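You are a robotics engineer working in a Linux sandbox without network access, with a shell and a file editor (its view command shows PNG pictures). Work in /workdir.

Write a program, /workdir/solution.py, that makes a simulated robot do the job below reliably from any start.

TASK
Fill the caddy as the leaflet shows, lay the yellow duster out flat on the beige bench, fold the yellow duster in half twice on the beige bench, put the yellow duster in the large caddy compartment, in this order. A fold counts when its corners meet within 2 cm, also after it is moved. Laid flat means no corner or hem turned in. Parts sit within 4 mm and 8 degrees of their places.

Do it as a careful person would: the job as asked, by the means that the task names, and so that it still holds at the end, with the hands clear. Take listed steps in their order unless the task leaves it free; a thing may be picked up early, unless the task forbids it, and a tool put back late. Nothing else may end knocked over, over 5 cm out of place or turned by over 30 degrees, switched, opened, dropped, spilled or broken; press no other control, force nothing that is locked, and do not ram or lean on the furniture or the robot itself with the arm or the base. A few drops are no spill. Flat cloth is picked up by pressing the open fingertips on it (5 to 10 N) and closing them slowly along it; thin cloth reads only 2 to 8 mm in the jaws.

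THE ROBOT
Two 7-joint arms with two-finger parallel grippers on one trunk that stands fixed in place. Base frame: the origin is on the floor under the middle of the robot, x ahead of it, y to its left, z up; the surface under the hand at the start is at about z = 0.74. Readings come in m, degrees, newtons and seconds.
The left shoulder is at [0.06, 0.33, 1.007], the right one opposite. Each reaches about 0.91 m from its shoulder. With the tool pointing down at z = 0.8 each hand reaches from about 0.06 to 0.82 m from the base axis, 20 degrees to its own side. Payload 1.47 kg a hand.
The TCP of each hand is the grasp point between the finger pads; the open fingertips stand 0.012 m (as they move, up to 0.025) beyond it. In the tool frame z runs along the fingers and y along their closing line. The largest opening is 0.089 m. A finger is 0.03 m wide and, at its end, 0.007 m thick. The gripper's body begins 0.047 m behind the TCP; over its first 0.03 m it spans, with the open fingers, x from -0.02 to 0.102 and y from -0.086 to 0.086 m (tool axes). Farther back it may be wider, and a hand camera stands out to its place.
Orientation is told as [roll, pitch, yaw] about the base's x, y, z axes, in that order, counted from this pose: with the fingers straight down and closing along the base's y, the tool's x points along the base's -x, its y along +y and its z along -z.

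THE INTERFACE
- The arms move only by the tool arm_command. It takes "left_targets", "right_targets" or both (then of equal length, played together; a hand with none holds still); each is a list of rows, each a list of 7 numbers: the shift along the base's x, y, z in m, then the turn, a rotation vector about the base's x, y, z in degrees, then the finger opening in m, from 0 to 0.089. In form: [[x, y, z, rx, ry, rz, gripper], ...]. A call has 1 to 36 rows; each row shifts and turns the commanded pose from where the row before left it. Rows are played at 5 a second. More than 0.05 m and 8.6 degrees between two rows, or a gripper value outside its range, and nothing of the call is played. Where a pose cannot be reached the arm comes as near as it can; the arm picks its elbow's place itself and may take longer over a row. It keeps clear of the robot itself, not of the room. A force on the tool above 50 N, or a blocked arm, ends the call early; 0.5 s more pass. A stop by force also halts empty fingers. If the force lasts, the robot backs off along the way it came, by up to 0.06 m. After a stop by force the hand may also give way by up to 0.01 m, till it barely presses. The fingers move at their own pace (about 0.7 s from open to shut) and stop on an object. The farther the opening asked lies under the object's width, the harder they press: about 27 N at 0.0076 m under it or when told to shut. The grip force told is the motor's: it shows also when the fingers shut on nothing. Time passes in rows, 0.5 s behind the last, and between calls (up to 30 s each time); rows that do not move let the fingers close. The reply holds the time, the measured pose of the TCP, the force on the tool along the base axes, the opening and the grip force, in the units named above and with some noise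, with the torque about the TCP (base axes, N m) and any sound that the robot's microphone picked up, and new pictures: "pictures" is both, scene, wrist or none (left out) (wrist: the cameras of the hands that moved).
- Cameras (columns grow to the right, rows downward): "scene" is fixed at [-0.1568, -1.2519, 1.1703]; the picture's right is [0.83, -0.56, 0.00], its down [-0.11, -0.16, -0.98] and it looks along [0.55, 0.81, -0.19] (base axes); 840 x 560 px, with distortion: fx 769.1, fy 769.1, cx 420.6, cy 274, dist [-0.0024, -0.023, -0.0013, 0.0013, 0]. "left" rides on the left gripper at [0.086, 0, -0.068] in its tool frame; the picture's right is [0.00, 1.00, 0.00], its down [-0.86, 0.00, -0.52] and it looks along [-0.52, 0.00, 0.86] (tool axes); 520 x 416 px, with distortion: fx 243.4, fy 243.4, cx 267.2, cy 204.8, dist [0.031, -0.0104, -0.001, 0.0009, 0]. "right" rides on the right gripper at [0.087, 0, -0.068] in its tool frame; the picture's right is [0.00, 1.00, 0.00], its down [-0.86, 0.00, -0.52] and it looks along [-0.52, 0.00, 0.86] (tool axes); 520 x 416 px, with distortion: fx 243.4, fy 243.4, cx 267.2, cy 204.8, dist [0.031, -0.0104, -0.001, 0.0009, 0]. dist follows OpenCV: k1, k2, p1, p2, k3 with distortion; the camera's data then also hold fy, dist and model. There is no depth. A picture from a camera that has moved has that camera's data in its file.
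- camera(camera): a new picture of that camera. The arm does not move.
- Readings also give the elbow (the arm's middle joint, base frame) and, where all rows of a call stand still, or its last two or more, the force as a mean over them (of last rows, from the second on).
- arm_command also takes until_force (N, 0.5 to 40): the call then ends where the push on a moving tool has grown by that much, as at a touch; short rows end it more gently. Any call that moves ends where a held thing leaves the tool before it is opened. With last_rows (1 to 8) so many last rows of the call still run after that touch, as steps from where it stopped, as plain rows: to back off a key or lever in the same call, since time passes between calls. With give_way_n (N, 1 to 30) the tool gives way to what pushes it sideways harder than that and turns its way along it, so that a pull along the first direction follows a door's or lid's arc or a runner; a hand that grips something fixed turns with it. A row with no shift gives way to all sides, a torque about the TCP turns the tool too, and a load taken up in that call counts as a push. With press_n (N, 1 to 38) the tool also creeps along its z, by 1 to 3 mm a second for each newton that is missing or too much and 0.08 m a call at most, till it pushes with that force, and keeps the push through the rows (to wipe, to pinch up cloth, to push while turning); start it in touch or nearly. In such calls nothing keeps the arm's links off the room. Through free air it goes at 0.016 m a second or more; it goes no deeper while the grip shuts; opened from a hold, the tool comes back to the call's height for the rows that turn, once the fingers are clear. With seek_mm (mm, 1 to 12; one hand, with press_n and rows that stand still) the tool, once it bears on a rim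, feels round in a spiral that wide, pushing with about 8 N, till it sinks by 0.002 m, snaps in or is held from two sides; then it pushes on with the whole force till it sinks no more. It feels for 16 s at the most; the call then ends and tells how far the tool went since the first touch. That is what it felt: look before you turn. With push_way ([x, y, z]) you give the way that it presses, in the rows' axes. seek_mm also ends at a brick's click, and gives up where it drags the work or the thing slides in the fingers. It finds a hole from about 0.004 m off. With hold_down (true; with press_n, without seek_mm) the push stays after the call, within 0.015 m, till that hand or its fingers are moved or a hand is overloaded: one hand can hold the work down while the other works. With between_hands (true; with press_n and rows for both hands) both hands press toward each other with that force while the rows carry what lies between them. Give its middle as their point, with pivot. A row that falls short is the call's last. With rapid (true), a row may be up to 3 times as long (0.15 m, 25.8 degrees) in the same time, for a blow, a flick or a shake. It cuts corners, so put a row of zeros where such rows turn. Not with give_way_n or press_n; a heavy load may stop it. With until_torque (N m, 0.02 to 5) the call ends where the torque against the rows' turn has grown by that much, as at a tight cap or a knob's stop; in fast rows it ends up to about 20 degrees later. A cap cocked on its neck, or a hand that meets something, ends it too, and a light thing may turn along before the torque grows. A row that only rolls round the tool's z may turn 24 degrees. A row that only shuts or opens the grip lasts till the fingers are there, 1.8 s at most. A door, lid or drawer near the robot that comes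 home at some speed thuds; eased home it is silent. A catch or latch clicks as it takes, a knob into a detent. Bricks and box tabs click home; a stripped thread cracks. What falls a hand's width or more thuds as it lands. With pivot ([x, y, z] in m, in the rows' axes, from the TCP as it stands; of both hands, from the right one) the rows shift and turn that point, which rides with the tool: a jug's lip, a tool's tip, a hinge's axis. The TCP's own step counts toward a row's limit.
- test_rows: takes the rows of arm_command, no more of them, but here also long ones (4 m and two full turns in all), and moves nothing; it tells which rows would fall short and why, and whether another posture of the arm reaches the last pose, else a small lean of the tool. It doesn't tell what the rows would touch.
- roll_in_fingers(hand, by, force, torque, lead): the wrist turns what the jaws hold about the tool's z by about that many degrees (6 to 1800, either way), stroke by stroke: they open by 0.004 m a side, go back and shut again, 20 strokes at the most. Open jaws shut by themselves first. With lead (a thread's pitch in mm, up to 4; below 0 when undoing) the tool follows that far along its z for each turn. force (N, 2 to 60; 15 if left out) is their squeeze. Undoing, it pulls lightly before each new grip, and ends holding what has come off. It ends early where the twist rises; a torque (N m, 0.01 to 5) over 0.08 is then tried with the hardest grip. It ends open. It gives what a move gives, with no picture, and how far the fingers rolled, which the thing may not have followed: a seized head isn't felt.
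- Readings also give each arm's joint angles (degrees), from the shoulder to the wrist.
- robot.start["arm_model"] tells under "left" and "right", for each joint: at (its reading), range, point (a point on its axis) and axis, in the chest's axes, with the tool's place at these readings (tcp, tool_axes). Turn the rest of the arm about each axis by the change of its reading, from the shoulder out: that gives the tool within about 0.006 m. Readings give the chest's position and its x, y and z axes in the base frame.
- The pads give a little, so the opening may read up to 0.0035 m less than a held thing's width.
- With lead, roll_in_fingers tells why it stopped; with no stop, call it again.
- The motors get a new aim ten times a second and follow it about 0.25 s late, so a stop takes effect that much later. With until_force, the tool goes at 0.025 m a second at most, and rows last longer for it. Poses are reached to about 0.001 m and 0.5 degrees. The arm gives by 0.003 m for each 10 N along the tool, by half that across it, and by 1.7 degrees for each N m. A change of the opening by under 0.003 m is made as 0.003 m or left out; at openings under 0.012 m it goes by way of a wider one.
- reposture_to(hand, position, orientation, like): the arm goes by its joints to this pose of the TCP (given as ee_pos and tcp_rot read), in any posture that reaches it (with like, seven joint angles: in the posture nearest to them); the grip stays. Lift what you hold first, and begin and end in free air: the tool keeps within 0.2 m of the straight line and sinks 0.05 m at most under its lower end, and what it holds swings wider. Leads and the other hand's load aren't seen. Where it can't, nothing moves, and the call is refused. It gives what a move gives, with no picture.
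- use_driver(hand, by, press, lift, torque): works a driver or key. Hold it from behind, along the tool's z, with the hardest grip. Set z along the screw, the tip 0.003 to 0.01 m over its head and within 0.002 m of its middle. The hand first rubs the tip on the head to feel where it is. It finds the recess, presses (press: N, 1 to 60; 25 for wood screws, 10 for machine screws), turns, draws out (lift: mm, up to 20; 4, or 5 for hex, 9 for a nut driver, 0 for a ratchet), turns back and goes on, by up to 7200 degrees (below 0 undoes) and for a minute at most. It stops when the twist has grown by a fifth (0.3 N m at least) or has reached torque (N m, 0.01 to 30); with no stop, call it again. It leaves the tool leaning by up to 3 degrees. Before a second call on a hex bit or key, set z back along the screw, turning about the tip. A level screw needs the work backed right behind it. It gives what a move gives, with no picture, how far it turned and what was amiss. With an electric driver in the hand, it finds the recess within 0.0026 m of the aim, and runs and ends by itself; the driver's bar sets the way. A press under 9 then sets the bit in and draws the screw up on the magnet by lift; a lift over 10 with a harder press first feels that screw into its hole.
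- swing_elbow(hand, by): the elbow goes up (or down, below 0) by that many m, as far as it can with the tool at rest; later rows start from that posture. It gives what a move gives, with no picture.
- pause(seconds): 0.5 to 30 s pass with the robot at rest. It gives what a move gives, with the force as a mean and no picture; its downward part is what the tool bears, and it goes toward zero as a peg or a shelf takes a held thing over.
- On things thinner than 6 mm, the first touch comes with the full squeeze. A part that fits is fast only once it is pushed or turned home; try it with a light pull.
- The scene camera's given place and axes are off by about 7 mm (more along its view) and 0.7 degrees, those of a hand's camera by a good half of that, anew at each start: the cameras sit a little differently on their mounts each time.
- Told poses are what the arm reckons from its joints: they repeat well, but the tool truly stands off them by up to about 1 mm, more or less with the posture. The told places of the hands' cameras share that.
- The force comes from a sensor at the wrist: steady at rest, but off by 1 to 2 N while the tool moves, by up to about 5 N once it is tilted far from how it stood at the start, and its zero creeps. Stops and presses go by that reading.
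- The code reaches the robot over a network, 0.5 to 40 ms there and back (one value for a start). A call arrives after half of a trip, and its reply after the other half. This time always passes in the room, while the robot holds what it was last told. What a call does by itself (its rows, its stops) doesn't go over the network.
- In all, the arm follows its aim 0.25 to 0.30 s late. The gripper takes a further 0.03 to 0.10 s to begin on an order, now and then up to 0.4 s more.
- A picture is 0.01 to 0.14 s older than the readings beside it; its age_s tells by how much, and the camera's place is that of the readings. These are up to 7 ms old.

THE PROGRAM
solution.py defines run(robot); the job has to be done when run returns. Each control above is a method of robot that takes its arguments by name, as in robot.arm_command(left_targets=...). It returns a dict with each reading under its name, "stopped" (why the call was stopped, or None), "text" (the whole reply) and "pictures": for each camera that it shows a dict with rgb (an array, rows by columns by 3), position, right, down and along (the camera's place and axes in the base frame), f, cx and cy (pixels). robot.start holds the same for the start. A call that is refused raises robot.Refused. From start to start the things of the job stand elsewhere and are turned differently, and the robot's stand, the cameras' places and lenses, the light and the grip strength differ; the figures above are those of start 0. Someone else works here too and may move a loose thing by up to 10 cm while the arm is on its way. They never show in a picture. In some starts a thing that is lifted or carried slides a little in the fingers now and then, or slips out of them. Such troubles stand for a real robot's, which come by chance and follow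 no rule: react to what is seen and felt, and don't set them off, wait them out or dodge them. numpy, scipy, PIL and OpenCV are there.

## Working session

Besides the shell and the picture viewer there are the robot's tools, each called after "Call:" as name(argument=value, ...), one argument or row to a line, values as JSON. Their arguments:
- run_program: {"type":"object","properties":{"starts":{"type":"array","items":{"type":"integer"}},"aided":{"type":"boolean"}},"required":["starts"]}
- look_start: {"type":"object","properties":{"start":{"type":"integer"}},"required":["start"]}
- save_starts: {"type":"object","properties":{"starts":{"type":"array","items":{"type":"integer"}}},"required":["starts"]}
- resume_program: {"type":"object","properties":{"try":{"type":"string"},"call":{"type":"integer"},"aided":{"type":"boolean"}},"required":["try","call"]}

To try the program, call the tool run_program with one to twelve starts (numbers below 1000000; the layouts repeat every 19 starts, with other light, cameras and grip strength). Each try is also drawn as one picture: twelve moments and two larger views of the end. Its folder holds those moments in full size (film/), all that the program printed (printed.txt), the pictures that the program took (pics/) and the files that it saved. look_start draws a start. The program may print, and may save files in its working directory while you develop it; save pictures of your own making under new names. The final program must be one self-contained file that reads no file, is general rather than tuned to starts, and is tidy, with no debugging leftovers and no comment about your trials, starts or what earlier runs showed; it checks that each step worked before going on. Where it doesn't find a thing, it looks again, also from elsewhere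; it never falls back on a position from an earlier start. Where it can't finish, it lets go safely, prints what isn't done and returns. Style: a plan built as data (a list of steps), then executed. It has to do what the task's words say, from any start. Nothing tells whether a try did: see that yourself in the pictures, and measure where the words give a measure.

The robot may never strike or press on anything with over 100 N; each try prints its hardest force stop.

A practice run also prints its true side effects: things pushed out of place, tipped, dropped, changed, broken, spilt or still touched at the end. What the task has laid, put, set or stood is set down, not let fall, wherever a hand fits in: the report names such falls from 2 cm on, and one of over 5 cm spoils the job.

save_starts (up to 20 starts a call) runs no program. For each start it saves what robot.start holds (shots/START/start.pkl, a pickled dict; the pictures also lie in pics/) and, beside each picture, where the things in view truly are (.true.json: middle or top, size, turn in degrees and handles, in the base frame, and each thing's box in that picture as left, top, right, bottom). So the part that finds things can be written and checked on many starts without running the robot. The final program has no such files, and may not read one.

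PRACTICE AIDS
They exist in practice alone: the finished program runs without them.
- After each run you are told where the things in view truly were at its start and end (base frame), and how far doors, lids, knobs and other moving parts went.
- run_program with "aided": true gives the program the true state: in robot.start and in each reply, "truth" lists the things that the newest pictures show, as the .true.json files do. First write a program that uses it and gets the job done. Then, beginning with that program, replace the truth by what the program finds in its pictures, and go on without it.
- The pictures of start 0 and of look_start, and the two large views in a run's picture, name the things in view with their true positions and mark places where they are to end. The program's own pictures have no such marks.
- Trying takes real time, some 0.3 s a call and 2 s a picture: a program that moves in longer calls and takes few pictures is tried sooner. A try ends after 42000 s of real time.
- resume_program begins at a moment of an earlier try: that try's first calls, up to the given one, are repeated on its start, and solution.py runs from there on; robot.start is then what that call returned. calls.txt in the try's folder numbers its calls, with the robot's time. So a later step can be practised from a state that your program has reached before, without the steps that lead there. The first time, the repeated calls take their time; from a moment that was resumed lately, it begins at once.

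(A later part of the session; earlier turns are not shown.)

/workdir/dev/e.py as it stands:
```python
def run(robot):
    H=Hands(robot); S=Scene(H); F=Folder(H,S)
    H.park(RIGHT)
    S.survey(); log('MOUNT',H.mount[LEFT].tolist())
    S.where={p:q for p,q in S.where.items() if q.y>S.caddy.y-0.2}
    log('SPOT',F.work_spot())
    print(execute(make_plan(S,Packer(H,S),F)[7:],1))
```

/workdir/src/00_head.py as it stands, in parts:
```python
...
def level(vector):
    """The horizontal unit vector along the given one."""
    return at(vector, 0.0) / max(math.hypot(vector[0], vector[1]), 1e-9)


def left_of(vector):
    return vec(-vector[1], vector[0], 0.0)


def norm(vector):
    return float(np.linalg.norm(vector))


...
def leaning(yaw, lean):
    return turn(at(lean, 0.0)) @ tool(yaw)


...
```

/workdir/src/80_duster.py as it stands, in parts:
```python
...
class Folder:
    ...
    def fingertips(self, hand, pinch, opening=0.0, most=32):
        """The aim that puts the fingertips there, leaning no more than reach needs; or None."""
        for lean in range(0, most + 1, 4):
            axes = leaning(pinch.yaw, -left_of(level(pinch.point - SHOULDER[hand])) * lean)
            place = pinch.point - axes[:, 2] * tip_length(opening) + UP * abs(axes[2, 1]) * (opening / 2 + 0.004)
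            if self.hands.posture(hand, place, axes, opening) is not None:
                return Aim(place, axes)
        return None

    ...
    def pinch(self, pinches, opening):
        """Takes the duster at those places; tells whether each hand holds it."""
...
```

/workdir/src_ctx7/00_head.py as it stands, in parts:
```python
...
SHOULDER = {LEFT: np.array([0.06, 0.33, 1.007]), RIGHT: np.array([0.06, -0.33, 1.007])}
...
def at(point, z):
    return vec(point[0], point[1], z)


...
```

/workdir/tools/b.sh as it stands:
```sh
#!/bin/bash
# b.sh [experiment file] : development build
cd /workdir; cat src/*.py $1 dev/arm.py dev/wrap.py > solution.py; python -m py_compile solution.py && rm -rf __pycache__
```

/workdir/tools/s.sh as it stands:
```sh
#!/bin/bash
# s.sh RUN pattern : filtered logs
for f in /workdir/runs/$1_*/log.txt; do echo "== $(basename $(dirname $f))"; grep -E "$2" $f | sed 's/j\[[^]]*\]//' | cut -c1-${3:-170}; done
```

```bash
cd /workdir && python - <<'EOF'
p='/workdir/src/80_duster.py'; s=open(p).read()
s=s.replace('''        for lean in range(0, most + 1, 4):
            axes = leaning(pinch.yaw, -left_of(level(pinch.point - SHOULDER[hand])) * lean)
''','''        out = at(pinch.point - SHOULDER[hand], 0.0)
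        for lean in range(0, most + 1, 4):
            axes = leaning(pinch.yaw, left_of(level(out)) * lean * (1 if norm(out) < 0.3 else -1))
''')
open(p,'w').write(s)
EOF
python tools/reach.py | cut -c1-140; tools/b.sh dev/e.py
```

```text
0 0.38 [0.66 0.26 0.  ] [ 0.57 -0.16] (0, 0, (0, 0)) -0.1 180 -0.02 -90 [10, 10, 10, 10, 10, 10, 10, 10, 10] 15 True [[-0.0, 0.0], [0.0, 0.0
1 0.23 [0.52 0.41 0.  ] [ 0.5 -0.1] (16, 0, (0, 0)) 0.02 180 0.02 -90 [10, 10, 10, 10, 10, 10, 10, 10, 10] 15 True [[-0.0, 0.0], [0.0, 0.0],
2 0.38 [0.67 0.46 0.  ] [ 0.57 -0.  ] (0, 0, (0, 0)) -0.02 180 -0.02 -90 [10, 10, 10, 10, 10, 10, 10, 10, 10] 15 True [[-0.0, 0.0], [-0.0, 0
3 0.28 [0.56 0.49 1.  ] [ 0.5 -0. ] (0, 0, (0, 0)) 0.02 180 0.02 -90 [10, 10, 10, 10, 10, 10, 10, 10, 10] 15 True [[-0.0, 0.0], [-0.0, 0.0],
4 0.33 [0.62 0.35 1.  ] [ 0.52 -0.06] (0, 0, (0, 0)) 0.0 180 0.0 -90 [10, 10, 10, 10, 10, 10, 10, 10, 10] 15 True [[-0.0, 0.0], [0.0, 0.0], 
5 0.43 [0.71 0.44 1.  ] [ 0.62 -0.02] (0, 0, (0, 0)) -0.04 180 -0.02 -90 [10, 10, 10, 13, 10, 10, 10, 10, 10] 15 True [[-0.0, 0.0], [-0.05, 
6 0.23 [ 0.52  0.28 -1.  ] [ 0.5  -0.22] (24, 0, (0, 0)) -0.06 180 0.02 -90 [10, 10, 10, 10, 10, 10, 10, 10, 10] 15 True [[-0.0, 0.0], [0.0,
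7 0.38 [0.65 0.41 1.  ] [ 0.57 -0.06] (0, 0, (0, 0)) -0.02 180 -0.02 -90 [10, 10, 10, 10, 10, 10, 10, 10, 10] 15 True [[-0.0, 0.0], [-0.1, -
8 0.43 [0.72 0.41 0.  ] [ 0.62 -0.02] (0, 0, (0, 0)) -0.04 180 -0.02 -90 [10, 10, 10, 16, 10, 10, 10, 10, 10] 15 True [[-0.0, 0.0], [-0.05, 
9 0.28 [0.56 0.35 1.  ] [ 0.5  -0.08] (8, 0, (0, 0)) 0.0 180 0.02 -90 [10, 10, 10, 10, 10, 10, 10, 10, 10] 15 True [[-0.0, 0.0], [0.0, 0.0],
10 0.43 [ 0.71  0.43 -2.  ] [ 0.62 -0.02] (0, 0, (0, 0)) -0.04 180 -0.02 -90 [10, 10, 10, 13, 10, 10, 10, 10, 10] 15 True [[-0.0, 0.0], [-0.
11 0.33 [0.62 0.41 0.  ] [ 0.52 -0.02] (0, 0, (0, 0)) 0.0 180 0.0 -90 [10, 10, 10, 10, 10, 10, 10, 10, 10] 15 True [[-0.0, 0.0], [0.0, 0.0],
12 0.38 [0.67 0.36 0.  ] [ 0.57 -0.06] (0, 0, (0, 0)) -0.02 180 -0.02 -90 [10, 10, 10, 10, 10, 10, 10, 10, 10] 15 True [[-0.0, 0.0], [-0.0, 
13 0.28 [0.57 0.46 0.  ] [ 0.5 -0. ] (0, 0, (0, 0)) 0.02 180 0.02 -90 [10, 10, 10, 10, 10, 10, 10, 10, 10] 15 True [[-0.0, 0.0], [0.0, 0.0],
14 0.23 [0.52 0.46 0.  ] [ 0.5  -0.06] (8, 0, (0, 0)) 0.02 180 0.02 -90 [10, 10, 10, 10, 10, 10, 10, 10, 10] 15 True [[-0.0, 0.0], [0.0, 0.0
15 0.33 [0.62 0.41 0.  ] [ 0.52 -0.02] (0, 0, (0, 0)) 0.0 180 0.0 -90 [10, 10, 10, 10, 10, 10, 10, 10, 10] 15 True [[-0.0, 0.0], [0.0, 0.0],
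16 0.23 [0.52 0.51 0.  ] [ 0.5 -0. ] (0, 0, (0, 0)) 0.02 180 0.02 -90 [10, 10, 10, 10, 10, 10, 10, 10, 10] 15 True [[-0.0, 0.0], [0.0, 0.0],
17 0.23 [ 0.51  0.38 -1.  ] [ 0.5  -0.16] (24, 0, (0, 0)) 0.02 180 0.02 -90 [10, 10, 10, 10, 10, 10, 10, 10, 10] 15 True [[-0.0, 0.0], [-0.0
18 0.38 [0.66 0.4  2.  ] [ 0.57 -0.06] (0, 0, (0, 0)) -0.02 180 -0.02 -90 [10, 10, 10, 10, 10, 10, 10, 10, 10] 15 True [[-0.0, 0.0], [-0.05,
```

```bash
cd /workdir && tools/b.sh
```

```text
(no output)
```

Call:
run_program(
  starts=[17,9,25,29,21,23],
  aided=true,
)

```text
start 17: the program ran to its end; ended at 1973 s after 1088 calls; force stops 0; side effects: none; picture: runs/058_start17/film.png
truly, at the start (base frame, m): caddy middle [0.513, 0.381, 0.765], turned -91.0 degrees; long divider middle [0.344, 0.36, 0.765], turned -90.0 degrees; short divider middle [0.379, 0.426, 0.765], turned -90.0 degrees; short divider middle [0.379, 0.294, 0.765], turned -90.0 degrees; glass spray bottle middle [0.29, 0.2, 0.816], turned 93.0 degrees; cream cleaner bottle middle [0.282, 0.455, 0.811], turned 11.0 degrees; pink sponge middle [0.294, 0.306, 0.77], turned -90.0 degrees; yellow duster middle [0.421, -0.046, 0.754], its own corners [[0.487, 0.004, 0.741], [0.531, -0.067, 0.748], [0.316, -0.07, 0.741], [0.348, 0.083, 0.741]], 41% lying open; beige bench top [0.53, -0.33, 0.74], turned -90.0 degrees; large caddy compartment top [0.514, 0.435, 0.743], turned -91.0 degrees; leaflet middle [0.736, 0.365, 0.873], turned -90.0 degrees
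truly, at the end (base frame, m): caddy middle [0.513, 0.38, 0.765], turned -91.0 degrees; long divider middle [0.513, 0.334, 0.766], turned 179.0 degrees; short divider middle [0.478, 0.279, 0.766], turned 89.0 degrees; short divider middle [0.546, 0.279, 0.766], turned -91.0 degrees; glass spray bottle middle [0.58, 0.278, 0.82], turned -90.0 degrees; cream cleaner bottle middle [0.513, 0.279, 0.815], turned -89.0 degrees; pink sponge middle [0.444, 0.281, 0.774], turned -91.0 degrees; yellow duster middle [0.511, 0.437, 0.748], its own corners [[0.586, 0.508, 0.746], [0.582, 0.506, 0.745], [0.573, 0.512, 0.745], [0.579, 0.51, 0.748]], 27% lying open; beige bench top [0.53, -0.33, 0.74], turned -90.0 degrees; large caddy compartment top [0.514, 0.434, 0.743], turned -91.0 degrees; leaflet middle [0.736, 0.365, 0.873], turned -90.0 degrees
Could not fold the duster in half again: the duster did not slide to the bench's edge.
Could not fold the duster in half: the duster's corners do not meet.
Could not fold the duster in half again: the duster did not slide to the bench's edge.
The job is done.

start 9: the program ran to its end; ended at 820 s after 476 calls; force stops 0; side effects: none; picture: runs/058_start9/film.png
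truly, at the start (base frame, m): caddy middle [0.562, 0.346, 0.765], turned -89.0 degrees; long divider middle [0.394, 0.36, 0.765], turned -90.0 degrees; short divider middle [0.429, 0.426, 0.765], turned -90.0 degrees; short divider middle [0.429, 0.294, 0.765], turned -90.0 degrees; glass spray bottle middle [0.318, 0.144, 0.816], turned 154.0 degrees; cream cleaner bottle middle [0.401, 0.561, 0.811], turned 145.0 degrees; pink sponge middle [0.344, 0.295, 0.77], turned -81.0 degrees; yellow duster middle [0.504, -0.068, 0.756], its own corners [[0.578, -0.021, 0.741], [0.619, -0.115, 0.741], [0.399, -0.081, 0.741], [0.487, 0.032, 0.741]], 36% lying open; beige bench top [0.58, -0.33, 0.74], turned -90.0 degrees; large caddy compartment top [0.561, 0.4, 0.743], turned -89.0 degrees; leaflet middle [0.784, 0.344, 0.873], turned -91.0 degrees
truly, at the end (base frame, m): caddy middle [0.563, 0.346, 0.765], turned -89.0 degrees; long divider middle [0.564, 0.3, 0.766], turned -179.0 degrees; short divider middle [0.531, 0.245, 0.766], turned 91.0 degrees; short divider middle [0.598, 0.247, 0.766], turned -89.0 degrees; glass spray bottle middle [0.634, 0.248, 0.82], turned -77.0 degrees; cream cleaner bottle middle [0.573, 0.251, 0.815], turned -90.0 degrees; pink sponge middle [0.497, 0.245, 0.774], turned -89.0 degrees; yellow duster middle [0.559, 0.402, 0.748], its own corners [[0.628, 0.474, 0.746], [0.634, 0.475, 0.747], [0.625, 0.481, 0.752], [0.621, 0.475, 0.745]], 27% lying open; beige bench top [0.58, -0.33, 0.74], turned -90.0 degrees; large caddy compartment top [0.561, 0.4, 0.743], turned -89.0 degrees
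The job is done.

start 25: the program ran to its end; ended at 663 s after 402 calls; force stops 0; side effects: none; picture: runs/058_start25/film.png
truly, at the start (base frame, m): caddy middle [0.516, 0.277, 0.765], turned -91.0 degrees; long divider middle [0.344, 0.31, 0.765], turned -90.0 degrees; short divider middle [0.379, 0.376, 0.765], turned -90.0 degrees; short divider middle [0.379, 0.244, 0.765], turned -90.0 degrees; glass spray bottle middle [0.266, 0.065, 0.816], turned 151.0 degrees; cream cleaner bottle middle [0.266, 0.286, 0.811], turned 172.0 degrees; pink sponge middle [0.302, 0.515, 0.77], turned 37.0 degrees; yellow duster middle [0.484, -0.109, 0.755], its own corners [[0.541, -0.049, 0.743], [0.599, -0.139, 0.741], [0.389, -0.112, 0.741], [0.429, 0.029, 0.741]], 41% lying open; beige bench top [0.53, -0.38, 0.74], turned -90.0 degrees; large caddy compartment top [0.516, 0.331, 0.743], turned -91.0 degrees; leaflet middle [0.734, 0.31, 0.873], turned -90.0 degrees
truly, at the end (base frame, m): caddy middle [0.516, 0.276, 0.765], turned -91.0 degrees; long divider middle [0.515, 0.231, 0.766], turned 179.0 degrees; short divider middle [0.481, 0.175, 0.766], turned 89.0 degrees; short divider middle [0.549, 0.175, 0.766], turned -90.0 degrees; glass spray bottle middle [0.583, 0.176, 0.82], turned -94.0 degrees; cream cleaner bottle middle [0.517, 0.176, 0.815], turned -92.0 degrees; pink sponge middle [0.447, 0.176, 0.774], turned -91.0 degrees; yellow duster middle [0.512, 0.331, 0.748], its own corners [[0.582, 0.406, 0.748], [0.587, 0.399, 0.746], [0.585, 0.404, 0.745], [0.568, 0.401, 0.745]], 27% lying open; beige bench top [0.53, -0.38, 0.74], turned -90.0 degrees; large caddy compartment top [0.516, 0.33, 0.743], turned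 -91.0 degrees; leaflet middle [0.734, 0.31, 0.873], turned -90.0 degrees
The job is done.

start 29: the program ran to its end; ended at 270 s after 188 calls; force stops 0; side effects: none; picture: runs/058_start29/film.png
truly, at the start (base frame, m): caddy middle [0.712, 0.426, 0.765], turned -92.0 degrees; long divider middle [0.544, 0.41, 0.765], turned -90.0 degrees; short divider middle [0.579, 0.476, 0.765], turned -90.0 degrees; short divider middle [0.579, 0.344, 0.765], turned -90.0 degrees; glass spray bottle middle [0.473, 0.32, 0.816], turned 35.0 degrees; cream cleaner bottle middle [0.522, 0.608, 0.811], turned 111.0 degrees; pink sponge middle [0.476, 0.415, 0.77], turned -88.0 degrees; yellow duster middle [0.682, -0.03, 0.755], its own corners [[0.761, 0.038, 0.741], [0.803, -0.065, 0.741], [0.58, -0.041, 0.741], [0.642, 0.094, 0.741]], 40% lying open; beige bench top [0.73, -0.28, 0.74], turned -90.0 degrees; large caddy compartment top [0.714, 0.48, 0.743], turned -92.0 degrees
truly, at the end (base frame, m): caddy middle [0.713, 0.426, 0.765], turned -92.0 degrees; long divider middle [0.711, 0.38, 0.766], turned 178.0 degrees; short divider middle [0.674, 0.326, 0.766], turned -92.0 degrees; short divider middle [0.742, 0.323, 0.766], turned -92.0 degrees; glass spray bottle middle [0.473, 0.32, 0.816], turned 35.0 degrees; cream cleaner bottle middle [0.605, 0.647, 0.763], turned 114.0 degrees; pink sponge middle [0.641, 0.328, 0.774], turned -92.0 degrees; yellow duster middle [0.682, -0.03, 0.755], its own corners [[0.761, 0.038, 0.741], [0.803, -0.065, 0.741], [0.58, -0.041, 0.741], [0.642, 0.094, 0.741]], 40% lying open; beige bench top [0.73, -0.28, 0.74], turned -90.0 degrees; large caddy compartment top [0.715, 0.48, 0.743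], turned -92.0 degrees
Could not put the cream cleaner in its place: lost cream cleaner.
Not done: put the cream cleaner in its place; put the glass spray in its place; lay the duster out flat; fold the duster in half; fold the duster in half again; put the duster in the large compartment.

start 21: the program ran to its end; ended at 1433 s after 796 calls; force stops 0; side effects: none; picture: runs/058_start21/film.png
truly, at the start (base frame, m): caddy middle [0.67, 0.46, 0.765], turned -90.0 degrees; long divider middle [0.494, 0.46, 0.765], turned -90.0 degrees; short divider middle [0.529, 0.526, 0.765], turned -90.0 degrees; short divider middle [0.529, 0.394, 0.765], turned -90.0 degrees; glass spray bottle middle [0.426, 0.304, 0.816], turned 151.0 degrees; cream cleaner bottle middle [0.435, 0.617, 0.811], turned 155.0 degrees; pink sponge middle [0.424, 0.471, 0.77], turned -117.0 degrees; yellow duster middle [0.633, 0.038, 0.753], its own corners [[0.687, 0.105, 0.741], [0.752, 0.04, 0.741], [0.507, 0.006, 0.741], [0.592, 0.151, 0.741]], 39% lying open; beige bench top [0.68, -0.23, 0.74], turned -90.0 degrees; large caddy compartment top [0.67, 0.514, 0.743], turned -90.0 degrees
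truly, at the end (base frame, m): caddy middle [0.671, 0.46, 0.765], turned -90.0 degrees; long divider middle [0.671, 0.414, 0.766], turned -180.0 degrees; short divider middle [0.638, 0.359, 0.766], turned -90.0 degrees; short divider middle [0.706, 0.359, 0.766], turned -90.0 degrees; glass spray bottle middle [0.737, 0.359, 0.82], turned -86.0 degrees; cream cleaner bottle middle [0.672, 0.362, 0.815], turned -89.0 degrees; pink sponge middle [0.604, 0.358, 0.774], turned -89.0 degrees; yellow duster middle [0.667, 0.517, 0.748], its own corners [[0.728, 0.593, 0.745], [0.736, 0.589, 0.751], [0.742, 0.59, 0.748], [0.736, 0.587, 0.745]], 27% lying open; beige bench top [0.68, -0.23, 0.74], turned -90.0 degrees; large caddy compartment top [0.671, 0.514, 0.743], turned -90.0 degrees
Could not put the duster in the large compartment: the duster's corners do not meet.
The job is done.

start 23: the program ran to its end; ended at 717 s after 423 calls; force stops 0; side effects: none; picture: runs/058_start23/film.png
truly, at the start (base frame, m): caddy middle [0.615, 0.353, 0.765], turned -89.0 degrees; long divider middle [0.444, 0.36, 0.765], turned -90.0 degrees; short divider middle [0.479, 0.426, 0.765], turned -90.0 degrees; short divider middle [0.479, 0.294, 0.765], turned -90.0 degrees; glass spray bottle middle [0.37, 0.515, 0.816], turned 87.0 degrees; cream cleaner bottle middle [0.391, 0.382, 0.811], turned -74.0 degrees; pink sponge middle [0.375, 0.137, 0.77], turned 70.0 degrees; yellow duster middle [0.549, -0.036, 0.756], its own corners [[0.595, 0.041, 0.746], [0.668, -0.039, 0.741], [0.437, -0.073, 0.742], [0.49, 0.057, 0.741]], 34% lying open; beige bench top [0.63, -0.33, 0.74], turned -90.0 degrees; large caddy compartment top [0.614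, 0.407, 0.743], turned -89.0 degrees
truly, at the end (base frame, m): caddy middle [0.616, 0.353, 0.765], turned -89.0 degrees; long divider middle [0.617, 0.307, 0.766], turned 1.0 degrees; short divider middle [0.584, 0.252, 0.766], turned 91.0 degrees; short divider middle [0.652, 0.253, 0.766], turned -89.0 degrees; glass spray bottle middle [0.685, 0.252, 0.82], turned -88.0 degrees; cream cleaner bottle middle [0.621, 0.251, 0.815], turned -87.0 degrees; pink sponge middle [0.551, 0.251, 0.774], turned -89.0 degrees; yellow duster middle [0.615, 0.408, 0.748], its own corners [[0.673, 0.483, 0.745], [0.687, 0.48, 0.747], [0.686, 0.48, 0.748], [0.686, 0.48, 0.752]], 27% lying open; beige bench top [0.63, -0.33, 0.74], turned -90.0 degrees; large caddy compartment top [0.615, 0.407, 0.743], turned -89.0 degrees
The job is done.
```

```bash
cd /workdir; tools/s.sh 058 'SEE|HALVE|QUARTER|STOWED|PRINT|LOST|SETD|FETCH|out of reach|Trace' 175
```

```text
== 058_start17
SEE 0.386 0.0282 [197. 115. 233. 219.] curl 896 blunt 34.3 ruf 7104 open 0.41 top 0.791 gaps [84, 215, 156, 160, 186, 237] at [ 0.42  -0.012] z [0, 7, 0, 0]
SEE 0.886 0.012 [307. 309. 307. 216.] curl 0 blunt 15.2 ruf 3381 open 0.87 top 0.761 gaps [210, 302, 301, 306, 403, 387] at [ 0.519 -0.182] z [0, 1, 0, 3]
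SEE 1.037 0.0039 [305. 304. 306. 304.] curl 0 blunt 4.7 ruf 0 open 1.0 top 0.747 gaps [303, 307, 302, 306, 432, 429] at [ 0.509 -0.16 ] z [0, 1, 0, 0]
HALVE 24 0 (0, 0) {'left': (0.507,-0.026,-90), 'right': (0.508,-0.291,90)} {'left': (0.475,-0.027,-90), 'right': (0.475,-0.293,90)}
SEE 0.523 0.0037 [152. 309. 154. 302.] curl 0 blunt 4.2 ruf 0 open 0.52 top 0.749 gaps [302, 2, 298, 5, 303, 297] at [ 0.337 -0.16 ] z [0, 0, 2, 1]
SEE 0.477 0.0112 [307. 153. 253. 161.] curl 471 blunt 13.3 ruf 0 open 0.51 top 0.747 gaps [282, 5, 281, 5, 285, 277] at [0.326 0.073] z [0, -45, -42, 1]
SEE 0.461 0.0053 [275. 153. 265. 151.] curl 465 blunt 5.4 ruf 0 open 0.48 top 0.747 gaps [279, 4, 278, 5, 283, 275] at [0.335 0.089] z [0, -41, -39, 1]
SEE 0.444 0.0041 [261. 153. 260. 152.] curl 494 blunt 5.1 ruf 0 open 0.47 top 0.748 gaps [275, 6, 275, 5, 280, 270] at [0.336 0.094] z [0, -47, -44, 1]
SEE 0.424 0.0035 [248. 152. 250. 152.] curl 240 blunt 4.9 ruf 0 open 0.44 top 0.749 gaps [255, 8, 258, 5, 262, 250] at [0.337 0.095] z [0, -59, -57, 1]
SEE 0.41 0.0041 [239. 153. 242. 152.] curl 360 blunt 5.1 ruf 0 open 0.44 top 0.748 gaps [250, 9, 253, 5, 258, 245] at [0.33  0.096] z [0, -66, -64, 1]
SEE 0.393 0.0035 [228. 152. 232. 152.] curl 199 blunt 4.8 ruf 0 open 0.41 top 0.749 gaps [235, 9, 238, 6, 243, 231] at [0.33  0.094] z [0, -77, -75, 1]
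PRINT Could not fold the duster in half again: the duster did not slide to the bench's edge.
SETDOWN None open 0.41 top 0.749 gaps [235, 9, 238, 6, 243, 231] at [0.33  0.094] z [0, -77, -75, 1]
SEE 0.393 0.0034 [229. 152. 232. 152.] curl 189 blunt 4.7 ruf 0 open 0.41 top 0.749 gaps [235, 9, 238, 6, 243, 231] at [0.33  0.094] z [0, -77, -75, 1]
  #448 704s/775 rise<see<spread l:[ 0.2366 -0.0416 0.9456] [  0.3  0.2 -177.6] F[-0.3 -0.1 0.2] T[ 0.01 -0.05 0.01] w0.04  left hand out of reach, approached as far as the arm
SEE 0.382 0.0056 [224. 149. 235. 149.] curl 195 blunt 6.9 ruf 0 open 0.4 top 0.748 gaps [238, 10, 242, 5, 246, 234] at [0.332 0.1  ] z [0, -77, -74, 1]
SEE 0.547 0.0482 [135. 309. 222. 259.] curl 127 blunt 50.6 ruf 4752 open 0.55 top 0.772 gaps [160, 117, 283, 253, 276, 232] at [ 0.598 -0.221] z [0, 9, 0, 19]
SEE 0.937 0.0226 [259. 287. 305. 314.] curl 81 blunt 25.5 ruf 827 open 0.91 top 0.763 gaps [259, 280, 297, 300, 423, 378] at [ 0.578 -0.188] z [6, 0, 0, 0]
SEE 1.026 0.0044 [301. 301. 307. 303.] curl 118 blunt 5.0 ruf 0 open 0.99 top 0.75 gaps [302, 306, 296, 303, 430, 424] at [ 0.509 -0.161] z [0, 0, 0, 9]
HALVE 24 0 (0, 0) {'left': (0.508,-0.029,-90), 'right': (0.510,-0.293,90)} {'left': (0.475,-0.028,-90), 'right': (0.475,-0.292,90)}
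SEE 0.515 0.0134 [153. 306. 149. 307.] curl 400 blunt 14.9 ruf 0 open 0.52 top 0.764 gaps [302, 5, 302, 6, 307, 297] at [ 0.337 -0.158] z [2, 1, 0, 0]
PRINT Could not fold the duster in half: the duster's corners do not meet.
SETDOWN None open 0.52 top 0.764 gaps [302, 5, 302, 6, 307, 297] at [ 0.337 -0.158] z [2, 1, 0, 0]
SEE 0.514 0.0139 [153. 306. 148. 306.] curl 459 blunt 15.0 ruf 6 open 0.52 top 0.764 gaps [302, 5, 302, 6, 307, 297] at [ 0.337 -0.158] z [2, 1, 0, 0]
SEE 0.629 0.0497 [131. 317. 275. 260.] curl 166 blunt 53.8 ruf 6257 open 0.64 top 0.767 gaps [296, 65, 267, 294, 309, 315] at [ 0.628 -0.195] z [6, 9, 19, 0]
SEE 0.907 0.008 [241. 297. 298. 309.] curl 162 blunt 9.7 ruf 2800 open 0.89 top 0.758 gaps [302, 250, 286, 295, 392, 408] at [ 0.58  -0.188] z [0, 3, 0, 13]
SEE 1.03 0.003 [301. 305. 306. 302.] curl 65 blunt 3.9 ruf 0 open 0.99 top 0.749 gaps [299, 303, 302, 305, 426, 429] at [ 0.51  -0.159] z [0, 7, 1, 0]
HALVE 24 0 (0, 0) {'left': (0.508,-0.026,-90), 'right': (0.510,-0.292,90)} {'left': (0.475,-0.027,-90), 'right': (0.475,-0.293,90)}
SEE 0.516 0.0031 [149. 309. 154. 300.] curl 63 blunt 3.7 ruf 0 open 0.51 top 0.749 gaps [299, 3, 300, 3, 298, 301] at [ 0.335 -0.16 ] z [0, 0, 3, 2]
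SEE 0.473 0.0135 [309. 153. 248. 162.] curl 357 blunt 16.6 ruf 0 open 0.5 top 0.749 gaps [266, 28, 287, 2, 285, 268] at [0.323 0.068] z [0, -52, -40, 2]
SEE 0.453 0.0051 [270. 153. 263. 150.] curl 576 blunt 5.1 ruf 0 open 0.48 top 0.749 gaps [274, 12, 284, 3, 282, 277] at [0.334 0.087] z [0, -44, -37, 2]
SEE 0.437 0.0033 [256. 153. 258. 150.] curl 535 blunt 4.5 ruf 0 open 0.46 top 0.748 gaps [270, 11, 279, 2, 278, 271] at [0.334 0.092] z [0, -50, -44, 2]
SEE 0.421 0.0033 [245. 152. 249. 152.] curl 226 blunt 3.8 ruf 0 open 0.44 top 0.748 gaps [247, 17, 264, 2, 263, 248] at [0.336 0.094] z [0, -58, -55, 2]
SEE 0.406 0.0029 [236. 152. 240. 152.] curl 332 blunt 3.4 ruf 0 open 0.43 top 0.748 gaps [242, 18, 261, 3, 259, 244] at [0.33  0.093] z [0, -65, -63, 2]
SEE 0.388 0.0031 [225. 152. 230. 152.] curl 230 blunt 3.6 ruf 0 open 0.41 top 0.749 gaps [229, 15, 246, 3, 243, 232] at [0.329 0.094] z [0, -76, -76, 2]
PRINT Could not fold the duster in half again: the duster did not slide to the bench's edge.
SETDOWN None open 0.41 top 0.749 gaps [229, 15, 246, 3, 243, 232] at [0.329 0.094] z [0, -76, -76, 2]
SEE 0.388 0.0032 [225. 152. 230. 152.] curl 198 blunt 3.5 ruf 0 open 0.41 top 0.749 gaps [229, 15, 246, 3, 243, 232] at [0.329 0.094] z [0, -76, -76, 2]
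SEE 0.493 0.0064 [146. 286. 154. 303.] curl 347 blunt 7.7 ruf 1073 open 0.5 top 0.771 gaps [300, 33, 273, 15, 283, 292] at [ 0.562 -0.139] z [1, 2, 1, 0]
SEE 0.593 0.0236 [128. 303. 241. 289.] curl 123 blunt 31.5 ruf 6913 open 0.6 top 0.768 gaps [285, 221, 293, 65, 342, 278] at [ 0.615 -0.18 ] z [0, 9, 1, 2]
SEE 0.655 0.0112 [262. 258. 295. 170.] curl 751 blunt 11.4 ruf 4696 open 0.65 top 0.765 gaps [292, 219, 259, 130, 319, 326] at [ 0.532 -0.19 ] z [0, 15, 24, 0]
SEE 0.831 0.0053 [245. 301. 245. 306.] curl 232 blunt 4.1 ruf 142 open 0.82 top 0.758 gaps [303, 190, 306, 211, 377, 352] at [ 0.52  -0.172] z [1, 2, 0, 6]
SEE 1.036 0.004 [304. 305. 306. 302.] curl 0 blunt 4.7 ruf 0 open 1.0 top 0.747 gaps [303, 305, 303, 307, 432, 429] at [ 0.508 -0.16 ] z [0, 0, 0, 0]
HALVE 24 0 (0, 0) {'left': (0.507,-0.026,-90), 'right': (0.509,-0.292,90)} {'left': (0.475,-0.027,-90), 'right': (0.475,-0.293,90)}
SEE 0.522 0.0033 [152. 309. 151. 304.] curl 90 blunt 3.8 ruf 0 open 0.52 top 0.747 gaps [302, 6, 303, 4, 307, 298] at [ 0.335 -0.161] z [1, 3, 0, 0]
SEE 0.524 0.004 [309. 152. 307. 152.] curl 102 blunt 4.3 ruf 0 open 0.53 top 0.747 gaps [303, 6, 305, 4, 308, 300] at [0.356 0.094] z [1, 3, 0, -1]
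SEE 0.26 0.0033 [152. 152. 151. 153.] curl 340 blunt 3.5 ruf 0 open 0.27 top 0.76 gaps [6, 5, 8, 9, 3, 4] at [0.513 0.096] z [2, 1, 0, 3]
QUARTER (160.4,-12.1,-1.24) 0.308
SEE 0.262 0.0031 [152. 152. 152. 154.] curl 262 blunt 3.2 ruf 0 open 0.27 top 0.759 gaps [5, 5, 9, 9, 2, 5] at [0.353 0.096] z [2, 1, 0, 3]
STOWED 0.262 0.0033 [150. 149. 158. 153.] ruf 50 [[-78.0, -79.0], [72.0, -74.0], [70.0, 76.0], [-88.0, 74.0]] open 0.27 top 0.762 gaps [5, 11, 7, 8, 14, 6] at [0.58  0.509] z 
PRINT The job is done.
== 058_start21
SEE 0.386 0.0212 [234. 112. 218. 207.] curl 310 blunt 27.0 ruf 7358 open 0.39 top 0.789 gaps [92, 247, 168, 106, 205, 195] at [0.635 0.076] z [0, 0, 0, 0]
SEE 0.772 0.0163 [259. 257. 269. 266.] curl 255 blunt 16.8 ruf 3023 open 0.76 top 0.778 gaps [230, 228, 190, 241, 310, 318] at [0.6   0.001] z [0, 6, 28, 27]
SEE 0.856 0.0041 [299. 267. 307. 239.] curl 390 blunt 5.0 ruf 0 open 0.84 top 0.759 gaps [245, 301, 184, 307, 347, 393] at [0.591 0.012] z [0, 0, 1, 0]
SEE 0.984 0.0304 [285. 288. 314. 311.] curl 112 blunt 38.3 ruf 1156 open 0.96 top 0.757 gaps [306, 299, 223, 236, 426, 299] at [0.556 0.02 ] z [0, 1, 9, 1]
  #307 502s/573 travel<pinch<open_out r:[0.4568 0.1215 0.9552] [ 0.  0. 179.8] F[-0.3 0. -0.1] T[ 0.02 -0.03 0. ] w0.06  right hand out of reach, approached as far as the arm 
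SEE 0.981 0.0156 [273. 302. 306. 306.] curl 63 blunt 19.3 ruf 603 open 0.96 top 0.759 gaps [271, 294, 301, 305, 423, 403] at [ 0.607 -0.011] z [0, 4, 0, 0]
SEE 1.035 0.0041 [303. 304. 305. 306.] curl 170 blunt 4.2 ruf 0 open 1.0 top 0.756 gaps [302, 305, 296, 305, 429, 425] at [0.591 0.005] z [0, 0, 0, 15]
SEE 1.033 0.0038 [303. 304. 304. 305.] curl 13 blunt 4.3 ruf 0 open 0.99 top 0.749 gaps [300, 306, 299, 307, 430, 427] at [0.578 0.   ] z [0, 3, 6, 0]
HALVE 0 0 (0, 0) {'left': (0.577,0.134,-90), 'right': (0.577,-0.132,90)} {'left': (0.625,0.133,-90), 'right': (0.625,-0.133,90)}
SEE 0.519 0.003 [152. 310. 152. 301.] curl 0 blunt 4.0 ruf 0 open 0.51 top 0.751 gaps [299, 6, 295, 6, 299, 295] at [ 0.483 -0.001] z [0, 0, 5, 1]
SEE 0.521 0.0038 [309. 151. 304. 152.] curl 160 blunt 4.3 ruf 0 open 0.51 top 0.751 gaps [301, 7, 297, 6, 302, 296] at [0.506 0.055] z [0, -1, 5, 1]
SEE 0.258 0.0027 [151. 152. 149. 155.] curl 262 blunt 3.7 ruf 0 open 0.26 top 0.759 gaps [11, 9, 3, 4, 4, 10] at [0.663 0.058] z [0, 10, 3, 1]
QUARTER (162.2,-13.1,-0.48) 0.3062
SEE 0.258 0.003 [151. 151. 150. 154.] curl 258 blunt 3.7 ruf 0 open 0.27 top 0.759 gaps [12, 9, 2, 3, 4, 10] at [0.5   0.057] z [0, 10, 3, 1]
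STOWED 0.261 0.0034 [152. 150. 154. 153.] ruf 297 [[-75.0, -80.0], [77.0, -75.0], [72.0, 76.0], [-81.0, 73.0]] open 0.27 top 0.764 gaps [18, 7, 8, 11, 18, 10] at [0.736 0.591]
PRINT Could not put the duster in the large compartment: the duster's corners do not meet.
SETDOWN None open 0.27 top 0.764 gaps [18, 7, 8, 11, 18, 10] at [0.736 0.591] z [4, 13, 7, 4]
SEE 0.251 0.0027 [148. 153. 148. 150.] curl 841 blunt 3.7 ruf 84 open 0.27 top 0.764 gaps [18, 7, 8, 11, 18, 10] at [0.736 0.591] z [4, 13, 7, 4]
FETCH {'left': (0.666,0.512,0)}
SETDOWN left open 0.24 top 0.771 gaps [19, 12, 9, 11, 18, 17] at [0.734 0.584] z [4, 18, 8, 4]
SEE 0.208 0.0235 [171. 148. 128. 114.] curl 633 blunt 27.8 ruf 2025 open 0.22 top 0.79 gaps [36, 45, 72, 20, 80, 29] at [ 0.538 -0.033] z [0, 7, 10, 0]
FETCH {'left': (0.613,-0.004,0)}
SETDOWN left open 0.21 top 0.794 gaps [45, 22, 57, 18, 63, 43] at [ 0.543 -0.05 ] z [0, 12, 21, 0]
  #552 956s/1341 rise<set_down<fetch l:[0.5952 0.0072 1.1056] [-0.1 0.1 0.2] F[ 0.4 -0.5 -0.3] T[ 0.09 0.03 -0.01] w0.0116  left hand out of reach, approached as far as the ar
SEE 0.238 0.0203 [266.  40. 268. 120.] curl 667 blunt 15.0 ruf 937 open 0.27 top 0.793 gaps [236, 15, 203, 44, 248, 192] at [0.594 0.034] z [0, 1, 0, 0]
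SEE 0.378 0.0133 [ 87. 304. 145. 286.] curl 272 blunt 14.0 ruf 1823 open 0.39 top 0.776 gaps [293, 20, 259, 43, 297, 254] at [0.77  0.016] z [0, 2, 0, 0]
SEE 0.627 0.0173 [207. 271. 186. 304.] curl 293 blunt 22.0 ruf 1586 open 0.62 top 0.766 gaps [282, 177, 302, 85, 314, 319] at [0.658 0.009] z [0, 0, 2, 0]
SEE 1.033 0.0038 [304. 304. 306. 302.] curl 249 blunt 5.1 ruf 0 open 1.0 top 0.751 gaps [301, 304, 303, 304, 430, 427] at [0.579 0.003] z [0, 0, 10, 1]
SEE 1.033 0.0032 [306. 301. 302. 307.] curl 34 blunt 3.4 ruf 0 open 1.0 top 0.749 gaps [301, 307, 307, 301, 433, 427] at [ 0.582 -0.002] z [0, 2, 0, 0]
HALVE 0 0 (0, 0) {'left': (0.582,0.130,-91), 'right': (0.578,-0.136,89)} {'left': (0.625,0.133,-90), 'right': (0.625,-0.133,90)}
SEE 0.521 0.0034 [152. 305. 152. 306.] curl 0 blunt 4.0 ruf 0 open 0.51 top 0.748 gaps [303, 5, 303, 5, 307, 299] at [ 0.486 -0.001] z [0, 0, 1, 2]
SEE 0.525 0.0037 [304. 152. 310. 153.] curl 86 blunt 4.3 ruf 0 open 0.52 top 0.748 gaps [304, 5, 305, 4, 308, 301] at [0.507 0.054] z [0, -1, 1, 2]
SEE 0.261 0.0028 [150. 152. 153. 155.] curl 129 blunt 3.7 ruf 0 open 0.27 top 0.759 gaps [13, 10, 7, 5, 7, 9] at [0.663 0.056] z [0, 9, 7, 2]
QUARTER (159.8,-12.3,-1.04) 0.3071
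SEE 0.26 0.0034 [149. 153. 153. 154.] curl 238 blunt 3.8 ruf 0 open 0.26 top 0.76 gaps [13, 12, 6, 4, 6, 9] at [0.506 0.056] z [0, 9, 6, 2]
STOWED 0.262 0.0023 [152. 150. 156. 154.] ruf 175 [[-80.0, -78.0], [72.0, -74.0], [70.0, 76.0], [-85.0, 75.0]] open 0.27 top 0.763 gaps [11, 7, 7, 10, 15, 6] at [0.736 0.59 ] 
PRINT The job is done.
== 058_start23
SEE 0.321 0.022 [218. 130. 200. 189.] curl 736 blunt 33.2 ruf 7000 open 0.34 top 0.798 gaps [108, 233, 140, 106, 195, 202] at [ 0.548 -0.003] z [5, 0, 1, 0]
SEE 0.803 0.0137 [289. 238. 282. 267.] curl 465 blunt 15.0 ruf 2522 open 0.79 top 0.764 gaps [229, 261, 179, 279, 326, 349] at [ 0.577 -0.066] z [0, 8, 1, 4]
SEE 0.896 0.0026 [305. 266. 306. 259.] curl 196 blunt 3.2 ruf 3 open 0.89 top 0.751 gaps [232, 302, 224, 305, 379, 381] at [ 0.531 -0.044] z [0, 5, 4, 0]
SEE 1.041 0.0044 [306. 303. 307. 305.] curl 27 blunt 4.8 ruf 0 open 1.0 top 0.75 gaps [304, 301, 305, 299, 426, 429] at [ 0.531 -0.062] z [0, 9, 2, 3]
HALVE 0 0 (0, 0) {'left': (0.529,0.072,-90), 'right': (0.531,-0.194,90)} {'left': (0.576,0.073,-90), 'right': (0.576,-0.193,90)}
SEE 0.522 0.0045 [152. 309. 153. 303.] curl 178 blunt 5.2 ruf 0 open 0.52 top 0.751 gaps [10, 297, 4, 301, 298, 300] at [ 0.437 -0.06 ] z [0, 10, 2, 0]
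SEE 0.523 0.0049 [308. 153. 304. 152.] curl 199 blunt 6.0 ruf 0 open 0.52 top 0.751 gaps [10, 298, 5, 301, 299, 300] at [0.456 0.076] z [0, 10, 1, -3]
SEE 0.259 0.0032 [151. 153. 149. 154.] curl 313 blunt 3.4 ruf 0 open 0.26 top 0.758 gaps [5, 3, 7, 10, 5, 6] at [0.614 0.079] z [0, 3, 4, 9]
QUARTER (160.5,-10.9,-1.80) 0.3057
SEE 0.263 0.0029 [152. 153. 152. 155.] curl 185 blunt 3.3 ruf 0 open 0.25 top 0.758 gaps [5, 3, 8, 10, 6, 7] at [0.454 0.076] z [0, 3, 4, 9]
STOWED 0.262 0.003 [154. 148. 154. 155.] ruf 5 [[-80.0, -80.0], [74.0, -77.0], [73.0, 72.0], [-81.0, 75.0]] open 0.27 top 0.762 gaps [14, 1, 4, 15, 14, 5] at [0.683 0.481] z [
PRINT The job is done.
== 058_start25
SEE 0.39 0.0264 [156. 245. 206. 166.] curl 719 blunt 28.5 ruf 7823 open 0.41 top 0.794 gaps [107, 212, 147, 136, 165, 239] at [ 0.49  -0.068] z [2, 0, 0, 0]
SEE 0.82 0.0263 [297. 270. 309. 224.] curl 209 blunt 29.6 ruf 3476 open 0.79 top 0.774 gaps [188, 170, 194, 304, 323, 265] at [ 0.534 -0.2  ] z [0, 0, 17, 6]
SEE 1.039 0.004 [305. 303. 306. 305.] curl 63 blunt 4.8 ruf 0 open 1.0 top 0.747 gaps [304, 301, 305, 301, 434, 422] at [ 0.511 -0.215] z [0, 1, 0, 2]
HALVE 24 0 (0, 0) {'left': (0.510,-0.082,-90), 'right': (0.509,-0.349,90)} {'left': (0.475,-0.087,-90), 'right': (0.475,-0.353,90)}
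SEE 0.525 0.003 [151. 308. 153. 306.] curl 0 blunt 3.4 ruf 0 open 0.54 top 0.747 gaps [8, 299, 6, 301, 306, 294] at [ 0.334 -0.22 ] z [0, 3, 2, 0]
SEE 0.526 0.0031 [306. 153. 308. 152.] curl 260 blunt 4.0 ruf 0 open 0.53 top 0.746 gaps [9, 301, 6, 303, 308, 296] at [ 0.358 -0.006] z [-3, 3, 2, 0]
SEE 0.262 0.0035 [151. 155. 153. 153.] curl 370 blunt 4.8 ruf 0 open 0.27 top 0.756 gaps [3, 5, 6, 6, 4, 5] at [ 0.511 -0.003] z [5, 3, 2, 0]
QUARTER (157.1,-13.8,-0.08) 0.3069
SEE 0.265 0.0031 [152. 154. 154. 155.] curl 274 blunt 3.4 ruf 0 open 0.26 top 0.756 gaps [4, 4, 5, 6, 4, 5] at [0.354 0.095] z [5, 3, 2, 0]
STOWED 0.266 0.0053 [151. 153. 160. 151.] ruf 0 [[-80.0, -80.0], [71.0, -78.0], [70.0, 75.0], [-90.0, 71.0]] open 0.27 top 0.761 gaps [9, 5, 17, 15, 5, 19] at [0.58  0.402] z 
PRINT The job is done.
== 058_start29
LOST cream cleaner [0.5227 0.607  1.027 ] 0.0 22.7
PRINT Could not put the cream cleaner in its place: lost cream cleaner.
PRINT Not done: put the cream cleaner in its place; put the glass spray in its place; lay the duster out flat; fold the duster in half; fold the duster in half again; put the 
== 058_start9
SEE 0.335 0.0325 [221.  82. 220. 207.] curl 968 blunt 41.1 ruf 7666 open 0.36 top 0.792 gaps [103, 223, 143, 105, 189, 198] at [ 0.521 -0.046] z [0, 0, 0, 0]
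SEE 0.601 0.0272 [297. 202. 245. 339.] curl 69 blunt 40.2 ruf 2516 open 0.6 top 0.775 gaps [300, 227, 173, 242, 368, 92] at [ 0.59  -0.104] z [12, 4, 9, 2]
SEE 1.0 0.0076 [308. 285. 298. 308.] curl 306 blunt 8.9 ruf 74 open 0.97 top 0.758 gaps [271, 304, 298, 293, 404, 421] at [ 0.508 -0.086] z [0, 0, 0, 0]
SEE 0.891 0.0044 [268. 299. 261. 304.] curl 556 blunt 5.1 ruf 1196 open 0.87 top 0.762 gaps [301, 245, 295, 223, 387, 370] at [ 0.539 -0.057] z [6, 1, 9, 2]
SEE 1.032 0.0055 [305. 302. 304. 304.] curl 157 blunt 6.3 ruf 0 open 0.99 top 0.749 gaps [297, 309, 301, 304, 427, 429] at [ 0.508 -0.078] z [0, 4, 0, 0]
SEE 1.036 0.0038 [305. 306. 304. 302.] curl 30 blunt 4.4 ruf 0 open 0.99 top 0.75 gaps [299, 308, 303, 304, 428, 431] at [ 0.509 -0.079] z [6, 0, 0, 0]
HALVE 8 0 (0, 0) {'left': (0.509,0.055,-90), 'right': (0.509,-0.211,90)} {'left': (0.525,0.053,-90), 'right': (0.525,-0.213,90)}
SEE 0.522 0.0035 [152. 309. 152. 305.] curl 0 blunt 3.7 ruf 0 open 0.51 top 0.747 gaps [297, 5, 305, 7, 301, 301] at [ 0.385 -0.08 ] z [6, 3, 0, 0]
SEE 0.521 0.0039 [307. 151. 306. 152.] curl 111 blunt 4.3 ruf 0 open 0.52 top 0.746 gaps [298, 13, 304, 6, 300, 302] at [0.406 0.075] z [5, 4, -8, 0]
SEE 0.26 0.0029 [152. 153. 152. 152.] curl 263 blunt 3.6 ruf 0 open 0.27 top 0.757 gaps [2, 3, 6, 3, 4, 3] at [0.561 0.078] z [2, 3, 6, 0]
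QUARTER (158.0,-14.9,0.43) 0.3066
SEE 0.263 0.0027 [152. 152. 153. 154.] curl 193 blunt 3.3 ruf 0 open 0.26 top 0.756 gaps [2, 4, 7, 4, 5, 4] at [0.406 0.096] z [2, 3, 6, 0]
STOWED 0.266 0.0053 [150. 155. 160. 152.] ruf 82 [[-78.0, -78.0], [71.0, -77.0], [73.0, 78.0], [-87.0, 73.0]] open 0.27 top 0.762 gaps [6, 12, 10, 7, 10, 13] at [0.627 0.476] 
PRINT The job is done.
```

```bash
cd /workdir; tools/s.sh 058 'PEEK (quartered|stowed|edge)|TAKE' 200 | sed 's/open [0-9.]* top [0-9.]* //' ; grep -nE 'SIDE|SLIDE|slide<' runs/058_start17/log.txt | sed 's/j\[[^]]*\]//' | cut -c1-170 | head -12
```

```text
== 058_start17
PEEK edge gaps [303, 6, 305, 4, 308, 300] [[-154, -2, 1], [149, 3, 3], [154, 1, 0], [-151, -2, -1]]
TAKE 0.0028 27.7
PEEK quartered gaps [6, 5, 8, 9, 3, 4] [[4, -1, 2], [-2, 1, 1], [2, -2, 0], [-5, 2, 3]]
PEEK edge gaps [5, 5, 9, 9, 2, 5] [[4, -1, 2], [-1, 1, 1], [3, -2, 0], [-5, 2, 3]]
TAKE 0.0069 16.5
PEEK stowed gaps [5, 11, 7, 8, 14, 6] [[6, -1, 5], [2, -3, 4], [-7, 3, 4], [-1, 1, 7]]
== 058_start21
PEEK edge gaps [301, 7, 297, 6, 302, 296] [[152, 2, 0], [-149, -5, -1], [-150, -2, 5], [147, 5, 1]]
TAKE 0.0028 28.0
PEEK quartered gaps [11, 9, 3, 4, 4, 10] [[2, -2, 0], [-3, 0, 10], [2, 0, 3], [0, 1, 1]]
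PEEK edge gaps [12, 9, 2, 3, 4, 10] [[2, -2, 0], [-4, 1, 10], [2, 1, 3], [1, 1, 1]]
TAKE 0.0064 22.3
PEEK stowed gaps [18, 7, 8, 11, 18, 10] [[-11, 2, 4], [4, -2, 13], [7, -1, 7], [0, 0, 4]]
PEEK edge gaps [304, 5, 305, 4, 308, 301] [[154, 3, 0], [-150, -3, -1], [-154, -2, 1], [151, 3, 2]]
TAKE 0.0028 28.0
PEEK quartered gaps [13, 10, 7, 5, 7, 9] [[3, -1, 0], [-6, 1, 9], [4, -1, 7], [-1, 0, 2]]
PEEK edge gaps [13, 12, 6, 4, 6, 9] [[2, -1, 0], [-7, 1, 9], [4, -1, 6], [-1, 0, 2]]
TAKE 0.0064 18.8
PEEK stowed gaps [11, 7, 7, 10, 15, 6] [[-8, 3, 4], [0, -1, 10], [6, 0, 7], [0, -3, 4]]
== 058_start23
PEEK edge gaps [10, 298, 5, 301, 299, 300] [[150, 3, 0], [149, 5, 10], [-149, -5, 1], [-151, -3, -3]]
TAKE 0.0027 22.6
PEEK quartered gaps [5, 3, 7, 10, 5, 6] [[-1, -2, 0], [1, 2, 3], [2, -1, 4], [-1, 2, 9]]
PEEK edge gaps [5, 3, 8, 10, 6, 7] [[-1, -3, 0], [1, 1, 3], [3, -1, 4], [-2, 2, 9]]
TAKE 0.0082 5.0
PEEK stowed gaps [14, 1, 4, 15, 14, 5] [[-10, 2, 4], [4, -1, 6], [3, -1, 7], [3, -1, 11]]
== 058_start25
PEEK edge gaps [9, 301, 6, 303, 308, 296] [[-155, -2, -3], [-148, -4, 3], [153, 4, 2], [148, 2, 0]]
TAKE 0.0028 27.5
PEEK quartered gaps [3, 5, 6, 6, 4, 5] [[1, 0, 5], [0, -2, 3], [2, 2, 2], [-3, 0, 0]]
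PEEK edge gaps [4, 4, 5, 6, 4, 5] [[0, 1, 5], [0, -2, 3], [2, 1, 2], [-3, 0, 0]]
TAKE 0.0076 4.4
PEEK stowed gaps [9, 5, 17, 15, 5, 19] [[1, 4, 7], [6, -4, 5], [4, 2, 4], [-13, -2, 4]]
== 058_start29
== 058_start9
PEEK edge gaps [298, 13, 304, 6, 300, 302] [[149, 3, 5], [-150, -2, 4], [-152, -5, -8], [153, 3, 0]]
TAKE 0.0029 27.7
PEEK quartered gaps [2, 3, 6, 3, 4, 3] [[-1, -1, 2], [0, 1, 3], [-1, 0, 6], [1, 0, 0]]
PEEK edge gaps [2, 4, 7, 4, 5, 4] [[-1, -1, 2], [0, 1, 3], [-2, 1, 6], [2, 0, 0]]
TAKE 0.0068 23.6
PEEK stowed gaps [6, 12, 10, 7, 10, 13] [[1, -2, 5], [7, -1, 6], [-2, 5, 11], [-6, -1, 4]]
359:SIDE (412.6,-312.6,90.01) 0.3059 -0.1829
360:SLIDE (412.5,-159.7,90.01) (357.6,20.0,0.00) -179.98961931108002
364:  #301 477s/559 slide<bring_to_edge<take_side l:[ 0.4124 -0.1592 0.7637] [ 0.  -0.1 179.8] F[0.1 0.3 0.6] T[-0.04 0.01 0. ] w0.0888 
365:  #302 479s/561 slide<bring_to_edge<take_side l:[ 0.4126 -0.1593 0.7571] [ 0.  -0.1 179.8] F[0.2 0.3 0.8] T[-0.03 0.03 0.02] w0.0888 
366:  #303 484s/576 slide<bring_to_edge<take_side l:[0.3577 0.0199 0.7539] [ 0.  0.3 90.1] F[ 0.5 -0.5 3.8] T[-0.02 0.06 0.02] w0.0888 
367:  #304 486s/578 slide<bring_to_edge<take_side l:[0.3571 0.0205 0.8334] [ 0.  0.3 90.3] F[0.2 0.2 0.5] T[-0.02 0.02 0.01] w0.0888 
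383:SIDE (211.9,-33.4,15.73) 0.2801 0.0178
384:SLIDE (346.7,4.6,15.73) (344.7,20.0,0.00) 105.72873316966775
388:  #322 512s/596 slide<bring_to_edge<take_side l:[0.3464 0.0049 0.7645] [ 0.  -0.1 105.7] F[0.5 0.2 0.6] T[-0.04 0.07 0.01] w0.0888 
389:  #323 514s/598 slide<bring_to_edge<take_side l:[0.3463 0.0049 0.7564] [ 0.  0. 105.7] F[0.5 0.7 0.8] T[-0.1  0.06 0.02] w0.0888 
390:  #324 516s/602 slide<bring_to_edge<take_side l:[0.3452 0.0197 0.7537] [ 0.  0.3 90.1] F[ 0.5 -0.7 2.6] T[0.01 0.08 0.03] w0.0888 
391:  #325 517s/605 slide<bring_to_edge<take_side l:[0.3444 0.0202 0.8326] [-0.1 0.3 90.1] F[0.2 0. 0.9] T[0.  0.01 0.02] w0.0888 
```

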